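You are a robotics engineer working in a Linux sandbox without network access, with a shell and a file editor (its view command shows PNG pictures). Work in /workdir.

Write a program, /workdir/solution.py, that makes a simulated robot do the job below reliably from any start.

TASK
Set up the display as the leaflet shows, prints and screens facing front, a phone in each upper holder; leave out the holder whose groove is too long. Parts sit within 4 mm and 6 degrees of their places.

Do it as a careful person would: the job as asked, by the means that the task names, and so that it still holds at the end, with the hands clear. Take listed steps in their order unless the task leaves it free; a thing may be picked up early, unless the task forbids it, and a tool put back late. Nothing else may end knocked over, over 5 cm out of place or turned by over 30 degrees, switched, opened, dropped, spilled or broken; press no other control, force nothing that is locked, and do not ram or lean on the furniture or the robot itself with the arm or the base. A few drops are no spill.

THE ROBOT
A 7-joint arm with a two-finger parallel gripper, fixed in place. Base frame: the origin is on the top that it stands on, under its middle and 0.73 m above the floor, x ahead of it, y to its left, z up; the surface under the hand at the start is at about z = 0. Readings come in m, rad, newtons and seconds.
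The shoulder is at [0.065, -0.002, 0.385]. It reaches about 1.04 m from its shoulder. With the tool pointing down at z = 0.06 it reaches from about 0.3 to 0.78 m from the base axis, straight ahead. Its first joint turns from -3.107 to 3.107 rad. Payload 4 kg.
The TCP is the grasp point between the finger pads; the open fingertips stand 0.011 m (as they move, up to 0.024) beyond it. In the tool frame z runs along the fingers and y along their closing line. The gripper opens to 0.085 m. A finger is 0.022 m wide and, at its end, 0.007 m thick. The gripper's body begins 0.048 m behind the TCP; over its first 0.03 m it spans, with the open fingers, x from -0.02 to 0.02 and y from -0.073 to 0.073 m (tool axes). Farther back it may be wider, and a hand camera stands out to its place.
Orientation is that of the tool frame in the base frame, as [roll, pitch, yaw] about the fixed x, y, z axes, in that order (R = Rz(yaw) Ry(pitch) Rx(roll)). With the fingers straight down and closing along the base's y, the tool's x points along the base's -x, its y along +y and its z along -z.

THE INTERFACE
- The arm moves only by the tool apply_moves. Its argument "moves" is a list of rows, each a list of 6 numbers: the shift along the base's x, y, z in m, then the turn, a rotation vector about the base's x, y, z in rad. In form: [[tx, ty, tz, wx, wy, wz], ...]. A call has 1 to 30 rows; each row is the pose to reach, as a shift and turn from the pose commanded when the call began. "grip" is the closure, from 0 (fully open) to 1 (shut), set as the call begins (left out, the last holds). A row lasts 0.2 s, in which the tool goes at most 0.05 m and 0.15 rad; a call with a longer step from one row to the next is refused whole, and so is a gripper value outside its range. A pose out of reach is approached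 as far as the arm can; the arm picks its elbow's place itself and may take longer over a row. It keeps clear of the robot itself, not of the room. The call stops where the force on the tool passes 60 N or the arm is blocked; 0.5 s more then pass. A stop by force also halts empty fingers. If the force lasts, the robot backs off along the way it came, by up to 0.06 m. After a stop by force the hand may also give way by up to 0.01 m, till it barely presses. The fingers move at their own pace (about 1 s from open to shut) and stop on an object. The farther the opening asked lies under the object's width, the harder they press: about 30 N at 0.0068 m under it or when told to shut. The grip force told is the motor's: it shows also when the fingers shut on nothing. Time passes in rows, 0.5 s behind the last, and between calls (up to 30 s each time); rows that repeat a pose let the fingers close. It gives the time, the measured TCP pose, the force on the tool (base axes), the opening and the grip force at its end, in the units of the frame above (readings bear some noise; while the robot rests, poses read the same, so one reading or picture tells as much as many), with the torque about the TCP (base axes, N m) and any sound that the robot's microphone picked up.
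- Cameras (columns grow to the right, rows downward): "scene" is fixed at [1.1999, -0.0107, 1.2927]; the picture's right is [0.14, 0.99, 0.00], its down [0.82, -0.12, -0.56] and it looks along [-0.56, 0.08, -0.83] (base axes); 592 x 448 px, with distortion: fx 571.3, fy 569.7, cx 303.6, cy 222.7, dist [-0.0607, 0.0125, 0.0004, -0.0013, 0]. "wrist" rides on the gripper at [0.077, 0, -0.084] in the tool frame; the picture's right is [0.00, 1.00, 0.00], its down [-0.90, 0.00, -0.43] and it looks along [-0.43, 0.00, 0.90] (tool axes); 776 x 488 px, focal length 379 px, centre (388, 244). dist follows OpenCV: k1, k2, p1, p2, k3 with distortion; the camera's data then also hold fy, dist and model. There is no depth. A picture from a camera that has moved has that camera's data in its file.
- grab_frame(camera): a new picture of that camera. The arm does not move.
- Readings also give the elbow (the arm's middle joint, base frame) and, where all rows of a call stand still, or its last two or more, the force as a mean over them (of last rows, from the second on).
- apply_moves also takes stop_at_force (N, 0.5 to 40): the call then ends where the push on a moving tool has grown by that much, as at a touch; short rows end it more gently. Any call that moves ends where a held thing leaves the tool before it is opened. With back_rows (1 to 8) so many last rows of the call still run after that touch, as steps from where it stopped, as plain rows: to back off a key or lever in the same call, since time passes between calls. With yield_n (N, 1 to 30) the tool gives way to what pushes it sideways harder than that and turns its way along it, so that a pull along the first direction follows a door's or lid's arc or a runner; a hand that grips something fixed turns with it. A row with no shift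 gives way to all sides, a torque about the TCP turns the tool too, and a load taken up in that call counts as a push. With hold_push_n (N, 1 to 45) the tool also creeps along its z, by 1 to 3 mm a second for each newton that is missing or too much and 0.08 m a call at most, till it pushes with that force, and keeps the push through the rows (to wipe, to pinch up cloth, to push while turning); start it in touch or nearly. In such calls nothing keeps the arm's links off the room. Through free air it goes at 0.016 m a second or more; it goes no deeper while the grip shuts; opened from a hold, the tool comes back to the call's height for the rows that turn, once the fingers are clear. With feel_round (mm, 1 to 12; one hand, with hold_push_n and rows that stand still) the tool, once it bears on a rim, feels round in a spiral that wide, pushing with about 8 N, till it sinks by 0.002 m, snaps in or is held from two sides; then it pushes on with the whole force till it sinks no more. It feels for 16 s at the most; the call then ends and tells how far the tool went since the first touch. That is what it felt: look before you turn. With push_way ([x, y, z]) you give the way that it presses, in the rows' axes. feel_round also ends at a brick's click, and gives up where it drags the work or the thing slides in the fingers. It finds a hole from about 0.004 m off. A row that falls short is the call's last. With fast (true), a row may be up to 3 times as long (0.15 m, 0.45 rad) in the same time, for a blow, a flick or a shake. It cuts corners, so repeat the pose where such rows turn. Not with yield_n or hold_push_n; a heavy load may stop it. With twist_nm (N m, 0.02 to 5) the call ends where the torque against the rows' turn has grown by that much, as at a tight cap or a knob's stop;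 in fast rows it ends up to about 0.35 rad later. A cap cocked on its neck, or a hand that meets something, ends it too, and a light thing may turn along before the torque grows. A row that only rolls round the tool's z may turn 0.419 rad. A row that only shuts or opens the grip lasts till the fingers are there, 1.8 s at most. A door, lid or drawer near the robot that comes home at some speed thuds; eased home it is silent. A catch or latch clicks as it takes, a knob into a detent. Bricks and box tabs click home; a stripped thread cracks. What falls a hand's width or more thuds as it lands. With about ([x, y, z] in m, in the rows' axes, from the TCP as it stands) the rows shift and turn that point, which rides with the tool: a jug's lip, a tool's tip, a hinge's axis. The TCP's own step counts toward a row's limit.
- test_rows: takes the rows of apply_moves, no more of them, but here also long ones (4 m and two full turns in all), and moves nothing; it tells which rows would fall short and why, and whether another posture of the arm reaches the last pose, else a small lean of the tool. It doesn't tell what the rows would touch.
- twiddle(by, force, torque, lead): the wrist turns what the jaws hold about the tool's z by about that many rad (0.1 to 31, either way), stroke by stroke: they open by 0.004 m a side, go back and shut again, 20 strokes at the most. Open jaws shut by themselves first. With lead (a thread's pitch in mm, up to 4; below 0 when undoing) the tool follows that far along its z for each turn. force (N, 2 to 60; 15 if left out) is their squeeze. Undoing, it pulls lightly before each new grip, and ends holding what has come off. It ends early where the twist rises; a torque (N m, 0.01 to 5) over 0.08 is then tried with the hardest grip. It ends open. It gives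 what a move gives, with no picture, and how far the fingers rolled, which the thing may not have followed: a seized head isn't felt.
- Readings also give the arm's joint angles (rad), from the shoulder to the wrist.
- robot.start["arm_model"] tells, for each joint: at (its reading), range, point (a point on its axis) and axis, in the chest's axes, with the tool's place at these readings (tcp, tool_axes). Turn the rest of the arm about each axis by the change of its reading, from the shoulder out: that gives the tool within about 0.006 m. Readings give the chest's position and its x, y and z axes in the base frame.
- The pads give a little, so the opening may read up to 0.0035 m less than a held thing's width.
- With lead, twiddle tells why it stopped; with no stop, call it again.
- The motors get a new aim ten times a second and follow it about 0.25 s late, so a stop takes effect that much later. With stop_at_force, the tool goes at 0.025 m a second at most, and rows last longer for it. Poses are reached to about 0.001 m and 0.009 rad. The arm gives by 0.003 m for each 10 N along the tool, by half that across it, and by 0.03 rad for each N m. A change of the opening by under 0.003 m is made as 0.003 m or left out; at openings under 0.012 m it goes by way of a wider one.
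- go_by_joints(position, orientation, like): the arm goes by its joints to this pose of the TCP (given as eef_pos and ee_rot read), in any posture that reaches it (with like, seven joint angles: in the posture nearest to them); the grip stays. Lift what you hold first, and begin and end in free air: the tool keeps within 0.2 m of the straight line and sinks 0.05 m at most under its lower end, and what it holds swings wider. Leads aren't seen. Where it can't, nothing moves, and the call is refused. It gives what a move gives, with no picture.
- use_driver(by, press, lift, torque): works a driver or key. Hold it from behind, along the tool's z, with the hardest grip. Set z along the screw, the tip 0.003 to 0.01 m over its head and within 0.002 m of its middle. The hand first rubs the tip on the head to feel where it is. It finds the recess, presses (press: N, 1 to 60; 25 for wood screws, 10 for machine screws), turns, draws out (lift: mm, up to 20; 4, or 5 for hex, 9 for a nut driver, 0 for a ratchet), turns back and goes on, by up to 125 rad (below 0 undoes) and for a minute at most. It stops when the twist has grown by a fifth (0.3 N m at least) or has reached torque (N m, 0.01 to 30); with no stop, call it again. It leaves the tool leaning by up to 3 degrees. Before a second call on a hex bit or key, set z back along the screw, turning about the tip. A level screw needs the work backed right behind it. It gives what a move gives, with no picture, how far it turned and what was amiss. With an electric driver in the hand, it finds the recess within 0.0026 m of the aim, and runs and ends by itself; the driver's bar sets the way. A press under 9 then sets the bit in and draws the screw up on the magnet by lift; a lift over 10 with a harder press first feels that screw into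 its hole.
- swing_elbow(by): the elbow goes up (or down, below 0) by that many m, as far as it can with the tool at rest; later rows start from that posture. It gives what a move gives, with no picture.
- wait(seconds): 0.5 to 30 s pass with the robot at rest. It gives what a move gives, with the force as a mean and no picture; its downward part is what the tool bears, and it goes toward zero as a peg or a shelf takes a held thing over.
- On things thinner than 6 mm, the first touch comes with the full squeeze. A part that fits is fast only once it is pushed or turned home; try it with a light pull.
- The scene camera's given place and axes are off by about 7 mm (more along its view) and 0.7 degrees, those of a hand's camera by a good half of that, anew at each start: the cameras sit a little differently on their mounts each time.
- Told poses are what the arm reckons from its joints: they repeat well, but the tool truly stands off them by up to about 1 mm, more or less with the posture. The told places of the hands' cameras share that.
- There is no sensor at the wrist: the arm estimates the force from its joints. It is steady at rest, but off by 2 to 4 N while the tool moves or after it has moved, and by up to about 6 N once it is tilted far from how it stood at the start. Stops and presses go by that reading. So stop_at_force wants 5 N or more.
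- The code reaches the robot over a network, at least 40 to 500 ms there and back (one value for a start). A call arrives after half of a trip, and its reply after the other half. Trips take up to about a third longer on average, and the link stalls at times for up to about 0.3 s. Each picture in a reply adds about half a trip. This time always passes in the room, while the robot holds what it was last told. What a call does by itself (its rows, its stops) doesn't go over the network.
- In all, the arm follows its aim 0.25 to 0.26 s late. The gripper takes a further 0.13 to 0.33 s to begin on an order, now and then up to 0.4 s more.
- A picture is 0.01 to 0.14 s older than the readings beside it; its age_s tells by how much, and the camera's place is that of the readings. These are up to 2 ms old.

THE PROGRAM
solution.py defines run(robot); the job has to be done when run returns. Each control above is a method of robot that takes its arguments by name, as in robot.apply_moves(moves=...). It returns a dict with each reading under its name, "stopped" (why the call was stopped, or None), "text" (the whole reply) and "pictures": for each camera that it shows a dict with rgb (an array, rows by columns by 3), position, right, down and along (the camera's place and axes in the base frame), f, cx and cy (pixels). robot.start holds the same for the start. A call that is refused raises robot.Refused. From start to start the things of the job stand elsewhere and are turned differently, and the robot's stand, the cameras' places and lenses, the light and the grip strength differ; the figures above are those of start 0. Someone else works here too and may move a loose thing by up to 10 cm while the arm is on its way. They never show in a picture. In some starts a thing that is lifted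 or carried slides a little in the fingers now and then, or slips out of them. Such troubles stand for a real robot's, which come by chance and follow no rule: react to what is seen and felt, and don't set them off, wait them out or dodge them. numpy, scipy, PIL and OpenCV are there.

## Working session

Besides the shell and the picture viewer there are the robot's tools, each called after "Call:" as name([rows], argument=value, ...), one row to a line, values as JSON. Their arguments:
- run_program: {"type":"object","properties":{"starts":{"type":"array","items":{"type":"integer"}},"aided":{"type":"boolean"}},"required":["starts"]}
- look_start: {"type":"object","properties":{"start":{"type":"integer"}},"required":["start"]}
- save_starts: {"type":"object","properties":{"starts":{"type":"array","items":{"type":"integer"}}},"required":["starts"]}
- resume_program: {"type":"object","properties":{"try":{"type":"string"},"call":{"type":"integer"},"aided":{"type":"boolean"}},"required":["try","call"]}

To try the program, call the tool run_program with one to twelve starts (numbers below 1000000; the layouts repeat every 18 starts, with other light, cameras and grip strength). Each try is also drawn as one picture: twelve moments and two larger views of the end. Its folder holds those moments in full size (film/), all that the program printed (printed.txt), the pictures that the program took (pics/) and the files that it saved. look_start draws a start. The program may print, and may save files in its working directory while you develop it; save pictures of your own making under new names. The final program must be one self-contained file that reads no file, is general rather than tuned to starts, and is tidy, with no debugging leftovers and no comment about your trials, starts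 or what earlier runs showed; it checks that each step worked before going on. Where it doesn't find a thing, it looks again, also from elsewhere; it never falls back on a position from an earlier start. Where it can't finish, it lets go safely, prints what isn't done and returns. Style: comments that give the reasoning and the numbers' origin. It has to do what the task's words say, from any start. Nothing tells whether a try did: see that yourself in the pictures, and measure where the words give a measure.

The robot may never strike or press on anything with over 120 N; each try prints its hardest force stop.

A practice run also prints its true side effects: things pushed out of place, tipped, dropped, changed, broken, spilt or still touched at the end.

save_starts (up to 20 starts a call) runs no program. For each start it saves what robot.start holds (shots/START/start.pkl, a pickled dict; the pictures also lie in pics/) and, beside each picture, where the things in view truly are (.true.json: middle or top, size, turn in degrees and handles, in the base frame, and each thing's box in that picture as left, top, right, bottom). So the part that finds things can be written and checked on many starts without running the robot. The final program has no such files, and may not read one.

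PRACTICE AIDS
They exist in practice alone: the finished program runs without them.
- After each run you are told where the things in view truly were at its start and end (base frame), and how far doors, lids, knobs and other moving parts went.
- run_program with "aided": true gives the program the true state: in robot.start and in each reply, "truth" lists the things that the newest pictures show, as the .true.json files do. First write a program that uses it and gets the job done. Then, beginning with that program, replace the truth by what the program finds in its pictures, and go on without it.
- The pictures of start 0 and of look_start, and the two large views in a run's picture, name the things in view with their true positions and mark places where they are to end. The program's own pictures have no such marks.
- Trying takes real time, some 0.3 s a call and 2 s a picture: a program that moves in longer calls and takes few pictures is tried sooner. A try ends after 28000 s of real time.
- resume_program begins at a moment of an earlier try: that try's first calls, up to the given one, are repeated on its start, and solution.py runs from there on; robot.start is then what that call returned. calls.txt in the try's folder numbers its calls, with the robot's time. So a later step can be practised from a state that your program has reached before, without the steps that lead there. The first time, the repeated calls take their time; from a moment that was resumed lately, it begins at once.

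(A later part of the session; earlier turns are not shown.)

```bash
cd /workdir/dev; sed -n 255,497p src/60_job.py
```

```text
        """Looks round the point from three sides for a holder or a plate: where it was last,
        where it came from, and then anywhere."""
        views = self.look_round(middle, 340, turn, pitch=10 if part.glaze else -10)     # aslant, to see a print
        # A plate that has dropped back into its rack may lean as far as the rails let it.
        span = (9, 9, 0, 0, 0, 6) if part.glaze else (6, 6, 0, 0, 18, 3) if part.shape is RISER else (6, 6, 0, 18, 0, 3)
        for guess in (part.where, part.source):
            where, share, _ = self.locate(part, views, guess, (3, 3, 0.2, 0.3, 0.3, 2),
                                          np.maximum(span, (8, 8, 2, 1, 1, 5)), span)
            if share > (0.6 if part.glaze else 0.7):
                part.where, part.lost = where, False
                break
        if part.lost and not part.glaze:
            self.find_plate(part, views, middle)
        levels = [BOARD_TOP] + [deck.where[2, 3] + size[2] for deck in self.parts
                                for shape, size in ((PLINTH, PLINTH_SIZE), (SHELF, SHELF_SIZE)) if deck.shape is shape]
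        # This also notes a holder that has been moved into the fingers' way.
        self.find_holders(views, middle, levels if part.lost and part.glaze else levels[:1])

    def refind(self, part):
        """Looks for a part that isn't where it was, first there and then farther around."""
        middle, others = put(part.where, part.shape.skin.mean(0)), self.around(part).solids
        for shift, turn in (((0, 0), 0), ((0, 0), 40), ((120, 0), 0), ((-120, 0), 0), ((0, -120), 0), ((0, 120), 0)):
            point = middle + self.board.where[:3, :2] @ shift
            point[2] = min(point[2], np.median(skyline(others, point, 60, 3)) + 50)     # it doesn't hang in the air
            if part.shape is SHELF:
                self.find_shelf(part, point, turn)
            elif part.shape is not PLINTH:
                self.find_small(part, point, turn)
            elif (where := self.spot_plinth(self.look_at(point, 400, turn))) is not None:
                part.stands_at(pose((*where[:2, 3], BOARD_TOP), (0, 0, heading_of(where))))
            if not part.lost:
                return
        raise GiveUp(f"the {part.name} is not to be found")

    def survey(self):
        """Finds all the parts, and lists the leaflet's steps."""
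        plinth, board = self.plinth, self.board
        risers = [self.add("riser", RISER, pose((x, y, 0)), board) for x, y in RISER_RACKS]
        sign = self.add("sign", SIGN, pose((*SIGN_RACK, 0)), board)
        tiles = [self.add("name tile", TILE, pose((x, y, 0)), board) for x, y in TILE_RACKS]
        phones = [self.add("phone", PHONE, pose((x, y, 0)), board) for x, y in PHONE_RACKS]

        for x, y in ((300, -50), (300, -110), (380, 20), (-330, -50), (0, -100)):
            middle = put(board.where, (x, y, 20))
            self.find_holders(self.look_round(middle, 360), middle)
            holders = {part.colour: part for part in self.parts if part.shape is HOLDER}
            if len(holders) == len(COLOURS):
                break
        else:
            raise Trouble("not all the holders are to be found")

        shelf = Part("shelf", SHELF, board.where @ pose((-330, -20, 0)))
        shelf.lost = True
        view = self.find_shelf(shelf, put(shelf.where, (0, 0, 20)))
        if shelf.lost:
            self.refind(shelf)
        self.parts.append(shelf)

        covers = [view.cover(solids_of(TILE, tile.where)) for tile in tiles]
        colours = max(permutations(COLOURS), key=lambda order: sum(view.glaze(colour)[cover].mean()
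                                                                   for colour, cover in zip(order, covers)))
        for tile, colour in zip(tiles, colours):
            tile.name, tile.colour = f"{colour} name tile", colour
        tiles = dict(zip(colours, tiles))
        note('tiles', colours) #DBG

        low, high = PLINTH_SIZE[2], SHELF_SIZE[2]
        foot = low - RISER_DEPTH
        steps = [Step(riser, plinth, pose((side * RISER_X, RISER_Y, foot)), RISER_DEPTH)
                 for riser, side in zip(risers[::-1], (1, -1))]
        steps += [Step(shelf, plinth, pose((0, RISER_Y, foot + RISER_SIZE[2])), PEG[1]),
                  Step(sign, shelf, pose((0, 0, high + SIGN_BLOCK[2] - SIGN_DEPTH)), SIGN_DEPTH)]
        places = [("yellow", shelf, -UPPER_X, UPPER_PAD_Y, UPPER_TILE_Y, high),
                  ("purple", shelf, UPPER_X, UPPER_PAD_Y, UPPER_TILE_Y, high),
                  ("white", plinth, -LOWER_X, LOWER_PAD_Y, LOWER_TILE_Y, low),
                  ("red", plinth, LOWER_X, LOWER_PAD_Y, LOWER_TILE_Y, low)]
        steps += [Step(holders[colour], base, pose((x, y, top - PAD_DEPTH)), PAD_DEPTH)
                  for colour, base, x, y, _, top in places]
        steps += [Step(tiles[colour], base, pose((x, y, top - TILE_DEPTH)), TILE_DEPTH)
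                  for colour, base, x, _, y, top in places]
        self.steps = steps + [Step(phone, holders[colour], PHONE_REST, 24, PHONE_ENTRY, shelf)
                              for phone, colour in zip(phones, ("yellow", "purple"))]

    # ---- planning

    def strain(self, tool):
        """The cost of working at this pose, from the arm's reach and the wrist's twist."""
        ease = min(map(self.arm.ease, (tool, raised(tool, 40), raised(tool, 80), backed_off(tool, APPROACH))))
        spin = abs(self.arm.polar(tool)[5])
        return max(20 - ease, 0) ** 2 / 60 + max(spin - 110, 0) / 20 if ease > 0 and spin < 172 else np.inf

    @staticmethod
    def tightness(room, tool, opening):
        """The cost of the hand's straight way to this pose and up from it, from the gaps left."""
        hand, gap = hand_shape(opening), 8
        for each in (*(backed_off(tool, by) for by in (5, 20, APPROACH)), raised(tool, 20), raised(tool, 50)):
            if (gap := room.gap(hand, each, gap)) < 1.5:
                return np.inf
        # At the very end the tips may well be near what the part stands on.
        return (8 - gap) / 2 if room.gap(hand, tool, 2) >= 1.5 else np.inf

    def choose_grasp(self, part, start, end, limit=np.inf, among=None):
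        """The cheapest grasp that takes the part from start to end, and its cost."""
        room, best = self.around(part), (None, limit)
        rough = [(grasp.cost + self.strain(start @ grasp.tool) + self.strain(end @ grasp.tool), grasp)
                 for grasp in among or GRASPS[part.shape]]
        for cost, grasp in sorted(rough, key=lambda entry: entry[0]):
            for where, spare in ((end, 5), (start, 9)):
                if cost < best[1]:
                    cost += self.tightness(room, where @ grasp.tool, min(grasp.width + spare, FULL_OPENING))
            if cost < best[1]:
                best = grasp, cost
        return best

    def free_spots(self, part, lying=np.eye(4)):
        """Poses with room round them for a part in this attitude, the nearest first. They are on
        the ware board, and for a riser also on the plinth, which is still bare."""
        solids, spots = self.around(part).solids, []
        inner = 175 - np.abs(put(lying, part.shape.skin)[:, :2]).max()
        floors = [self.board.where @ pose((x, y, 0))
                  for x, y in product(range(-390, 391, 30), np.arange(-inner, inner + 1, 27))]
        if part.shape is RISER:
            floors += [self.plinth.where @ pose((x, y, PLINTH_SIZE[2]))
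                       for x, y in product(range(-60, 61, 30), (40, 70))]
        for floor in floors:
            higher = [solid for solid in solids if solid.corners[:, 2].max() > floor[2, 3] + 1]
            turned = (floor @ pose(turn=(0, 0, turn)) @ lying for turn in range(0, 360, 90))
            spots += [where for where in turned if clearance(put(where, part.shape.skin), higher, 12) > 10]
        return sorted(spots, key=lambda where: norm(where[:2, 3] - part.where[:2, 3]))

    # ---- handling

    def make_room(self, step):
        """Slides the plinth forward if the shelf would come to lie on the robot's mounting plate.

        The open fingertips stand in the two pads and draw it by their front rims.
        """
        robot, plinth = Obstacles(self.parts[:1]), self.plinth
        for _ in range(3):
            clear = (way for way in range(45) if robot.gap(SHELF, plinth.where @ pose((0, -way, 0)) @ step.place) > 4)
            if (way := next(clear, None)) is None:
                raise GiveUp("the plinth stands too near the robot")
            if way == 0:
                return
            rim = LOWER_PAD_Y - PAD[1] / 2 + 11         # a finger is 22 wide
            tips = pose((0, rim + 8, PLINTH_SIZE[2] - PAD_DEPTH)) @ pointing_down(-90)
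            tool = backed_off(plinth.where @ tips, fingertip(FULL_OPENING))
            self.travel(raised(tool, APPROACH), FULL_OPENING)
            self.go(raised(tool, 10))
            self.go(raised(tool, -5), 1.5, touching=True, stop_at_force=TOUCH)
            forward = -plinth.where[:3, 1]
            self.go(pose(forward * (8 + way + 3)) @ raised(self.arm.aim, -0.5), 2, touching=True, stop_at_force=25)
            self.go(pose(-forward * 3) @ raised(self.arm.aim, 4), 4)
            self.withdraw()
            self.refind(plinth.mark_lost())
            note('slid', way, twist(inv(self.board.where) @ plinth.where)) #DBG
        raise GiveUp("the plinth would not slide")

    def take(self, part, goal, among=None):
        """Grips the part in a way that also suits the goal."""
        arm = self.arm
        for _ in range(4):
            grasp, _ = self.choose_grasp(part, part.where, goal, among=among)
            if grasp is None:
                raise GiveUp(f"no grasp takes the {part.name} to its place")
            note('grasp', part.name, _, twist(grasp.tool)[:3], heading_of(grasp.tool), 180 - tilt_of(grasp.tool)) #DBG
            self.travel(backed_off(part.where @ grasp.tool, APPROACH), min(grasp.width + 9, FULL_OPENING))
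            # In its rack or slot, a plate may lean by its play.
            lean = 5 if part.shape in (SIGN, PHONE) else 0
            view = self.look()
            where, share, _ = self.locate(part, [view], part.where, (3, 3, 0.2, 0.3, 0.3, 2),
                                          (4, 4, 0.2, 0.3 + lean, 0.3, 3), (6, 6, 0, lean, 0, 3))
            if share < 0.55:
                part.lost = True
                raise Trouble("it is not where it was")
            distance, angle = apart(part.where, where)
            part.where = where
            if distance < 4 and angle < 4:
                break
        tool = part.where @ grasp.tool
        arm.go(backed_off(tool, APPROACH - 10))
        if not arm.go(tool, 4, stop_at_force=TOUCH):
            self.withdraw()
            part.lost = True
            raise Trouble("the fingers met something on their way down")
        arm.grip(grasp.width - SQUEEZE)
        note('gripped', arm.opening, arm.force, twist(inv(tool) @ arm.at)) #DBG
        if not -4 < arm.opening - grasp.width < 2:
            arm.grip(min(grasp.width + 9, FULL_OPENING))
            self.withdraw()
            part.lost = True
            raise Trouble("the fingers did not close on it")
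        self.load, self.held, self.grasp, part.source = part, inv(grasp.tool), grasp, part.where
        return view

    def lift(self):
        """Draws the load straight out of its rack or slot. One that slides far on the way is
        poorly held, so it is put back to be gripped anew."""
        part, start = self.load, self.arm.aim @ self.held
        out = pose((start @ inv(attitude(part.shape, start)))[:3, 2] * CLEAR) @ start
        self.go(out @ inv(self.held), 8)
        seen = self.measure_load(self.look())
        if seen and apart(out, self.arm.at @ self.held)[0] < 12:
            return
        self.go(raised(start, -5) @ inv(self.held), 2, touching=True, stop_at_force=TOUCH)
        if seen and apart(start, self.arm.at @ self.held)[0] > 4:       # on the rack's rim it would topple
            self.go(out @ inv(self.held), 8)
            return
        self.release(part.base)
        part.where = start
        raise Trouble("it slid in the fingers")

    def withdraw(self):
        self.arm.go(backed_off(self.arm.aim, APPROACH), 8)

    def release(self, base):
        part, self.load = self.load, None
        part.base = base
        part.where = self.arm.at @ self.held
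        self.arm.grip(min(self.grasp.width + 5, FULL_OPENING))
        self.withdraw()

    def measure_load(self, view):
        """Fits the held part to the picture; if it has slid between the pads, then downward.
        Tells whether it was found."""
        part, view.load = self.load, []
        down = -view.tool[2, :3]
        upright = pose(turn=(0, np.degrees(np.arctan2(down[0], down[2])), 0))
        # Seen edge-on, a riser doesn't show a swing; gripped at its middle, it has none.
        swing = 0 if part.shape is RISER else 8
        twists = lattice((swing / 4, 0, SLIDE / 2, 0, swing, 0), (1,) * 6) + (0, 0, SLIDE / 2 - 1, 0, 0, 0)
        near = (0.5, 0.5, 0.4, 0.25, 0.6 if part.shape is PHONE else 0.25, 0.3)
        far = (0.5 + swing / 6, 0.5, 20, 0.25, 0.3 + swing / 4, 0.3)
        offset, share, _ = fit([view], [view.tool @ upright], part, inv(upright) @ self.held, self.around().solids,
                               near, far, twists, 0.25 if part.glaze else 0.15)
        self.held = upright @ untwist(offset) @ inv(upright) @ self.held
        if part.glaze:      # from this near, an outline puts a holder 0.8 mm too far from the camera
            self.held = pose((0.8, 0, 0)) @ self.held
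        view.load = solids_of(part.shape, view.tool @ self.held)
        note('held', part.name, offset, share, _, items=[(part, view.tool @ self.held)], views=[view]) #DBG
        return share > 0.4

    def check_load(self, view):
```

```bash
cd /workdir/dev; cat src/20_shapes.py; cat src/50_parts.py
```

```text
# --------------------------------------------------------------------------------- shapes

# Kinds of edge: any change, dark to bright, a bright line, and the rim of a felt-lined pad.
ANY, STEP, LINE, FELT = range(4)


class Shape:
    """Convex solids, which hide things and get in the way, and the edges a camera sees."""

    def __init__(self):
        self.corners = []               # of each solid
        self.planes = []                # of each solid: outward normals and offsets
        self.edges = np.zeros((0, 8))   # samples: point, direction, kind, weight; none if it is rounded
        self.skin = np.zeros((0, 3))    # points all over the surface

    def prism(self, profile, left, right, spacing=5):
        """Adds a solid with a convex, anticlockwise profile in (y, z), from x = left to right."""
        profile = np.array(profile, float)
        sides = np.roll(profile, -1, 0) - profile
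        normals = np.c_[np.zeros(len(sides)), sides[:, 1], -sides[:, 0]] / norm(sides, axis=1)[:, None]
        self.planes.append(np.r_[np.c_[normals, -(normals[:, 1:] * profile).sum(1)],
                                 [[-1, 0, 0, left], [1, 0, 0, -right]]])
        self.corners.append(np.array([(x, y, z) for x in (left, right) for y, z in profile]))
        rim = np.concatenate([np.linspace(a, a + side, int(norm(side) / spacing) + 1, endpoint=False)
                              for a, side in zip(profile, sides)])
        rings = int(np.ptp(profile, axis=0).min() / 2 / spacing) + 1
        face = np.concatenate([rim + (rim.mean(0) - rim) * k / rings for k in range(1, rings + 1)])
        layers = [(x, rim) for x in np.linspace(left, right, int((right - left) / spacing) + 2)]
        self.skin = np.concatenate([self.skin] + [np.c_[np.full(len(points), x), points]
                                                  for x, points in layers + [(left, face), (right, face)]])
        return self

    def box(self, xs, ys, zs, spacing=5):
        (left, right), (front, back), (low, high) = sorted(xs), sorted(ys), sorted(zs)
        return self.prism([(front, low), (back, low), (back, high), (front, high)], left, right, spacing)

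    def block(self, middle, size, spacing=5):
        """Adds a box that stands on the point `middle`."""
        (x, y, z), (width, depth, height) = middle, size
        return self.box((x - width / 2, x + width / 2), (y - depth / 2, y + depth / 2), (z, z + height), spacing)

    def line(self, start, end, kind=ANY):
        """Adds an edge. A short one weighs as much as a long one, for it tells as much."""
        start, end = np.array(start, float), np.array(end, float)
        length = norm(end - start)
        count = int(np.clip(length / 2.5, min(7, max(1, length - 2)), 30))
        points = start + np.outer(np.arange(1, count + 1) / (count + 1), end - start)
        about = [*(end - start) / length, kind, 1 / max(count, 7)]
        self.edges = np.r_[self.edges, np.c_[points, np.tile(about, (count, 1))]]
        return self

    def outline(self, corners, kind=ANY):
        for start, end in zip(corners, corners[1:] + corners[:1]):
            self.line(start, end, kind)
        return self

    def rectangle(self, middle, size, kind=ANY):
        (x, y, z), (width, depth) = middle, size
        return self.outline([(x + i * width / 2, y + j * depth / 2, z)
                             for i, j in ((-1, -1), (1, -1), (1, 1), (-1, 1))], kind)

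    def circle(self, middle, diameter, kind=ANY):
        return self.outline([np.add(middle, (diameter / 2 * np.cos(a), diameter / 2 * np.sin(a), 0))
                             for a in np.radians(np.arange(0, 360, 30))], kind)

    def plate(self, size, inset=0):
        """Adds a box on the origin with its twelve edges, which show `inset` if they are rounded."""
        width, depth, height = np.subtract(size, 2 * inset)
        for i, j in product((-0.5, 0.5), repeat=2):
            self.line((i * width, j * depth, inset), (i * width, j * depth, inset + height))
        self.rectangle((0, 0, inset), (width, depth)).rectangle((0, 0, inset + height), (width, depth))
        return self.block((0, 0, inset), (width, depth, height))

    def printed(self, size, half_width, start, end, kind):
        """Adds a rectangle on a plate's front. For a STEP, start is below if it is dark inside."""
        return self.outline([(i * half_width, -size[1] / 2, z)
                             for i, z in ((-1, start), (1, start), (1, end), (-1, end))], kind)


# The kit's measures, taken from calibrated close pictures; the depths by touch.
BOARD_TOP = 12                          # the ware board, on which the parts are laid out
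PLINTH_SIZE = (300, 245, 18)
SHELF_SIZE = (300, 118, 12)
SIGN_BLOCK = (92, 28, 22)               # on the shelf's middle; it carries the sign's slot
RISER_SIZE = (12, 90, 78)
PEG = (8, 11)                           # diameter and height, on the riser's top
SIGN_SIZE = (80, 6, 100)
TILE_SIZE = (48, 6, 30)
PHONE_SIZE = (71, 10, 146)
HOLDER_WIDTH, HOLDER_LENGTH, LONG_HOLDER_LENGTH = 60, 74, 86
PAD = (64, 78)                          # a holder's place: a felt-lined recess
PLINTH_Y = 20                           # the plinth stands this far behind the board's middle
RISER_X, RISER_Y = 135, 63.5
LOWER_X, LOWER_PAD_Y, LOWER_TILE_Y = 60, -50, -108
UPPER_X, UPPER_PAD_Y, UPPER_TILE_Y = 85, 12, -46
PAD_DEPTH, TILE_DEPTH, RISER_DEPTH, SIGN_DEPTH = 3, 8, 13, 14
PLAY = 1                                # by which a slot is wider and longer than its part

# The racks that are fixed to the ware board, from the board's middle.
RISER_RACKS = [(-255, 100), (-197, 100)]
SIGN_RACK = (-227.5, 5)
TILE_RACKS = [(-267.5, -70), (-192.5, -70), (-267.5, -130), (-192.5, -130)]
PHONE_RACKS = [(240, 115), (355, 115)]


def deck(size, pad_x, pad_y, tile_y):
    """What plinth and shelf share: a board with two pads and a tile's slot before each."""
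    top = size[2]
    shape = Shape().block((0, 0, 0), size, 8).rectangle((0, 0, top), size[:2])
    for side in (-1, 1):
        shape.rectangle((side * pad_x, pad_y, top), PAD, FELT)
        shape.rectangle((side * pad_x, tile_y, top), np.add(TILE_SIZE[:2], PLAY), STEP)
    return shape


def plinth_shape():
    shape = deck(PLINTH_SIZE, LOWER_X, LOWER_PAD_Y, LOWER_TILE_Y)
    for side in (-1, 1):
        shape.rectangle((side * RISER_X, RISER_Y, PLINTH_SIZE[2]), np.add(RISER_SIZE[:2], PLAY), STEP)
    return shape


def shelf_shape():
    shape = deck(SHELF_SIZE, UPPER_X, UPPER_PAD_Y, UPPER_TILE_Y).block((0, 0, SHELF_SIZE[2]), SIGN_BLOCK)
    top = SHELF_SIZE[2] + SIGN_BLOCK[2]
    shape.rectangle((0, 0, top), SIGN_BLOCK[:2]).rectangle((0, 0, top), np.add(SIGN_SIZE[:2], PLAY), STEP)
    for side in (-1, 1):
        shape.circle((side * RISER_X, 0, SHELF_SIZE[2]), PEG[0] + PLAY, STEP)
    return shape


def riser_shape():
    return Shape().plate(RISER_SIZE, 0.1).block((0, 0, RISER_SIZE[2]), (PEG[0], PEG[0], PEG[1]))


def fallen_riser_shape(up):
    """With its round peg's outline from above. That is too vague to measure by, but tells the top."""
    foot, tip, across = (0, 0, RISER_SIZE[2]), (0, 0, RISER_SIZE[2] + PEG[1]), np.cross(up, (0, 0, PEG[0] / 2))
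    return riser_shape().outline([foot - across, tip - across, tip + across, foot + across])


def holder_shape(length):
    """A clay slab rolled up at both ends: 21 x 28 mm in front, 34 x 41 mm behind. Its outline
    lies 0.4 mm inside the bumps of its glaze."""
    shape, side, end = Shape(), HOLDER_WIDTH / 2 - 0.4, length / 2 - 0.4
    angles = np.radians(np.arange(0, 360, 22.5))
    for middle, half_length, half_height in ((10.5 - end, 10.5, 13.8), (end - 17, 17, 20.2)):
        fullness = np.where(np.sin(angles) < 0, 0.78, 0.95)   # the rolls are squarer below
        y, z = (np.sign(v) * np.abs(v) ** fullness for v in (np.cos(angles), np.sin(angles)))
        shape.prism(np.c_[middle + half_length * y, half_height * (1 + z)], -side, side)
    return shape.box((-side, side), (10.5 - end, end - 17), (0, 4.5))


def room_shape():
    """From the plinth: the table, and a wedge that holds the leaflet behind the ware board."""
    return (Shape().block((0, 0, -BOARD_TOP - 50), (3000, 3000, 50), 1000)
            .prism([(155, -BOARD_TOP), (480, -BOARD_TOP), (480, 265), (350, 265)], -700, -50, 40))


def board_shape():
    """The ware board and its racks, with the origin on its top."""
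    shape = Shape().block((0, 0, -BOARD_TOP), (880, 350, BOARD_TOP), 100).rectangle((0, 0, 0), (880, 350))
    for places, size in ((RISER_RACKS, (27, 105, 12)), ([SIGN_RACK], (95, 21, 30)),
                         (TILE_RACKS, (63, 20, 8)), (PHONE_RACKS, (86, 25, 30))):
        for x, y in places:
            shape.block((x, y, 0), size, 100)
    return shape


PLINTH, SHELF, RISER, BOARD = plinth_shape(), shelf_shape(), riser_shape(), board_shape()
SIGN = Shape().plate(SIGN_SIZE, 0.2).printed(SIGN_SIZE, 35.9, 20.3, 95.7, LINE)       # its white border
TILE = Shape().plate(TILE_SIZE, 0.2).printed(TILE_SIZE, 18.35, 25.4, 13.6, STEP)      # its white label
PHONE = (Shape().plate(PHONE_SIZE, 0.5).printed(PHONE_SIZE, 33, 2.6, 143.4, STEP)     # its dark glass
         .printed(PHONE_SIZE, 29.9, 138.6, 7.2, STEP))                                # and its lit screen
ROOM = room_shape()
# The robot's mounting plate, with the arm's foot and a mast on it.
ROBOT = (Shape().box((-120, 120), (-130, 215), (0, 102), 20).block((65, 0, 100), (100, 100, 350), 40)
         .block((-60, 165, 100), (80, 80, 900), 40))
HOLDER, LONG_HOLDER = holder_shape(HOLDER_LENGTH), holder_shape(LONG_HOLDER_LENGTH)
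FULL_OPENING = 85


def fingertip(opening):
    """How far the tips stand beyond the TCP: 24 shut, 11 open; they swing on 57 mm links."""
    return 24 - 57.2 + np.sqrt(57.2 ** 2 - (opening / 2 - 5.6) ** 2)


def hand_shape(opening, known={}):
    """The hand in the tool's frame. A rib doubles each finger's thickness just behind its tip."""
    opening = round(float(opening) * 2) / 2
    if opening not in known:
        half, tip, shape = opening / 2, fingertip(opening), Shape()
        for side in (-1, 1):
            shape.box((-11, 11), (side * half, side * (half + 7)), (tip - 38, tip), 4)
            shape.box((-8, 8), (side * (half + 7), side * (half + 14)), (tip - 40, tip - 4), 4)
            shape.box((-15, 15), (side * half, side * min(half + 34, 73)), (-48, tip - 38), 6)
        shape.box((-20, 20), (-73, 73), (-90, -48), 7)
        shape.box((-36, 36), (-36, 36), (-150, -78), 10)     # the gripper's round base
        shape.box((-42, 42), (-42, 42), (-320, -150), 20)    # the wrist
        shape.box((-88, -42), (-50, 50), (-225, -165), 15)   # a housing on the wrist
        shape.box((40, 92), (-23, 23), (-125, -76), 7)       # the camera
        shape.box((-54, 40), (-20, 20), (-110, -83), 7)      # its bracket, which stands out behind
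        known[opening] = shape
    return known[opening]


def resting(shape, turned):
    """A plate turned this way, with the middle of what is then its underside on the origin."""
    corners = put(turned, shape.corners[0])
    return pose((*-corners.mean(0)[:2], -corners[:, 2].min())) @ turned


def attitude(shape, where):
    """A part's pose in the upright frame that lies in the middle of the face on which it rests."""
    axis = np.abs(where[2, :3]).argmax()
    up = np.eye(3)[axis] * np.sign(where[2, axis])
    if up[2] > 0:
        return np.eye(4)
    return resting(shape, pose(turn=(180, 0, 0) if up[2] else np.cross(up, (0, 0, 90))))


Solid = namedtuple("Solid", "planes corners middle radius")


def solids_of(shape, where):
    back, solids = inv(where), []
    for planes, corners in zip(shape.planes, shape.corners):
        corners = put(where, corners)
        middle = corners.mean(0)
        solids.append(Solid(planes @ back, corners, middle, norm(corners - middle, axis=1).max()))
    return solids


def clearance(points, solids, enough=40):
    """The least distance of the points from the solids (never too much), up to `enough`."""
    least, low, high = enough, points.min(0), points.max(0)
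    for planes, corners, _, _ in solids:
        if (corners.min(0) < high + least).all() and (corners.max(0) > low - least).all():
            least = min(least, (planes[:, :3] @ points.T + planes[:, 3:]).max(0).min())
    return least


def hidden(points, eye, solids):
    """Which points the solids hide from the eye. A solid doesn't hide its own surface."""
    result = np.zeros(len(points), bool)
    for planes, *_ in solids:
        start = planes[:, :3] @ eye + planes[:, 3] + 0.3
        rate = (points - eye) @ planes[:, :3].T
        rate[np.abs(rate) < 1e-9] = 1e-9
        crossing = -start / rate
        enters = np.where(rate < 0, crossing, 0).max(1)
        leaves = np.where(rate > 0, crossing, 1).min(1)
        result |= (enters < np.minimum(leaves, 1)) & (enters > 0)
    return result


# ------------------------------------------------------------------------ parts and grasps

Grasp = namedtuple("Grasp", "tool width cost")          # `tool` is in the part's frame


class Step:
    """A part that goes `depth` down into its base. It is lowered to `entry` and comes to rest
    at `place`, both in the base's frame."""

    def __init__(self, part, base, place, depth, entry=None, deck=None):
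        self.part, self.base, self.place, self.depth = part, base, place, depth
        self.entry = place if entry is None else entry
        self.deck = deck or base        # the plinth or the shelf under it
        self.misses = []                # where the part has come down on the rim

    @property
    def goal(self):
        return self.base.where @ self.entry

    def error(self):
        """How far the part's middle and its axes are off, as last seen. A holder with one end
        up on its pad's rim is judged by where it would carry a phone's middle."""
        if self.part.lost:
            return np.inf, np.inf
        middle = pose((0, 0, (PHONE if self.part.glaze else self.part.shape).skin[:, 2].max() / 2))
        off = twist(inv(self.base.where @ self.place @ middle) @ self.part.where @ middle)
        if self.part.shape is PHONE:    # it rests against both rolls, so its y is mostly the picture's error
            off[1] /= 2
        return norm(off[:3]), norm(off[3:])

    def within(self, distance, angle):
        return all(np.less(self.error(), (distance, angle)))


def grasp_at(point, beyond, width, heading, front=0, right=0, cost=0):
    """Pads on the point and fingertips `beyond` it. An upright hand is the best."""
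    tool = pose(point) @ pointing_down(heading, front, right) @ pose((0, 0, beyond - fingertip(width)))
    return Grasp(tool, width, cost + (front ** 2 + right ** 2) / 300)


def plate_grasps(size, hold, beyond):
    """Across x, `hold` below the top. Closing that way, the hand may lean away from the robot."""
    return [grasp_at((0, 0, size[2] - hold), beyond, size[0], heading, front, 0, heading > 0)
            for heading in (-90, 90) for front in range(-24, 49, 6)]


def holder_grasps():
    """By the flat ends, at the middle or at either roll, or else over both rolls."""
    ends = [grasp_at((0, y, z), beyond, HOLDER_WIDTH, heading, front, 0, cost + (heading > 0) / 2)
            for y, z, beyond, cost in ((10, 18, 11, 0), (20, 20, 12, 0.3), (-26, 15, 6, 3), (-29, 15, 2, 5))
            for heading in (-90, 90) for front in range(-24, 49, 6)]
    # The line through both rolls' axes rises by 9 degrees. Leaning by half of that, the pads
    # reach well round both rolls while the front tip's lowest corner stays 2 mm over the deck.
    # A pad that leans sideways bears right / 6 mm aside; that should be at the holder's middle,
    # or the holder's weight twists it out.
    rolls = [grasp_at((x - right / 6, 0, PAD_DEPTH + 2 + 46 * sine(4) + 11 * sine(abs(right))), 0,
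                      HOLDER_LENGTH, heading, 4, right, 2 + (x / 8) ** 2)
             for x in (0, -6, 6, -12, 12) for heading in (0, 180) for right in range(-55, 56, 5)]
    return ends + rolls


def shelf_grasps():
    """By the sign's block, with the tips' corners 3 mm above the shelf."""
    return [grasp_at((x, 0, SHELF_SIZE[2] + 3 + 11 * sine(abs(right))), 0, SIGN_BLOCK[1],
                     heading, 0, right, abs(x) / 10)
            for x in (0, -25, 25) for heading in (0, 180) for right in range(-40, 41, 5)]


def fallen_grasps(shape, lying, leans):
    """Across x of a plate that has the attitude `lying`, with the wrist leaning to -y.

    The fingertips' corners reach to 2 mm from the floor, also when -y has been turned up.
    They are a third of the plate away from its middle, where a riser has its peg.
    """
    width, depth, height = np.ptp(put(lying, shape.corners[0]), axis=0)
    grasps = []
    for heading, lean in product((-90, 90), leans):
        along, up = 11 * sine(90 - lean), 11 * sine(lean)
        tips = (0, min(along - min(depth / 3, 30), depth / 2 - 2 - along), max(0.75 * height - 3 - up, 2 + up))
        tool, _, cost = grasp_at(tips, 0, width, heading, lean, cost=(2 * lean > 45) * (90 - lean) ** 2 / 300)
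        grasps.append(Grasp(inv(lying) @ tool, width, cost))
    return grasps


def turns_left(shape, where):
    """How many right angles a plate has to be turned to stand upright. A riser that lies flat
    needs two, for the fingers don't span its length."""
    up = where[2, :3]
    return 0 if up[2] > 0.7 else 2 if up[2] < -0.7 or (shape is RISER and abs(up[0]) > 0.7) else 1


GRASPS = {RISER: plate_grasps(RISER_SIZE, 14, 14), SIGN: plate_grasps(SIGN_SIZE, 14, 14),
          TILE: plate_grasps(TILE_SIZE, 7, 7), PHONE: plate_grasps(PHONE_SIZE, 16, 16),
          HOLDER: holder_grasps(), SHELF: shelf_grasps()}
# Astride the sign's top, which is up to 10 mm off when it leans.
SIGN_PINCHES = [grasp_at((0, 0, SIGN_SIZE[2] - 10), 4, 36, heading, 0, right)
                for heading in (0, 180) for right in range(-40, 41, 10)]


class Part:
    """A thing and where it is; if it rests on another part, it keeps its place on that."""

    def __init__(self, name, shape, where, base=None, colour=None):
        self.name, self.shape, self.colour = name, shape, colour
        self.base, self.place, self.lost = base, where, False
        self.glaze = colour if shape in (HOLDER, LONG_HOLDER) else None
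        self.home = self.where          # where it can be put down, if it has to be
        self.source = self.where        # where it was last picked up

    @property
    def where(self):
        return self.base.where @ self.place if self.base else self.place

    @where.setter
    def where(self, where):
        self.place = inv(self.base.where) @ where if self.base else where

    def stands_at(self, where):
        """Notes that it has been found, or put down, outside the display."""
        self.base, self.place, self.home, self.lost = None, where, where, False

    def mark_lost(self):
        self.lost = True
        return self


class Obstacles:
    """Parts as they stand now, to measure gaps to."""

    def __init__(self, parts):
        self.solids = [solid for part in parts for solid in solids_of(part.shape, part.where)]
        self.points = np.concatenate([put(part.where, part.shape.skin) for part in parts])

    def gap(self, shape, where, enough=20):
        """How near the shape comes to any of them; corners count on both sides."""
        points = put(where, shape.skin)
        least = clearance(points, self.solids, enough)
        near = ((self.points > points.min(0) - least) & (self.points < points.max(0) + least)).all(1)
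        return clearance(self.points[near], solids_of(shape, where), least) if near.any() else least


def backed_off(tool, by):
    return tool @ pose((0, 0, -by))
```

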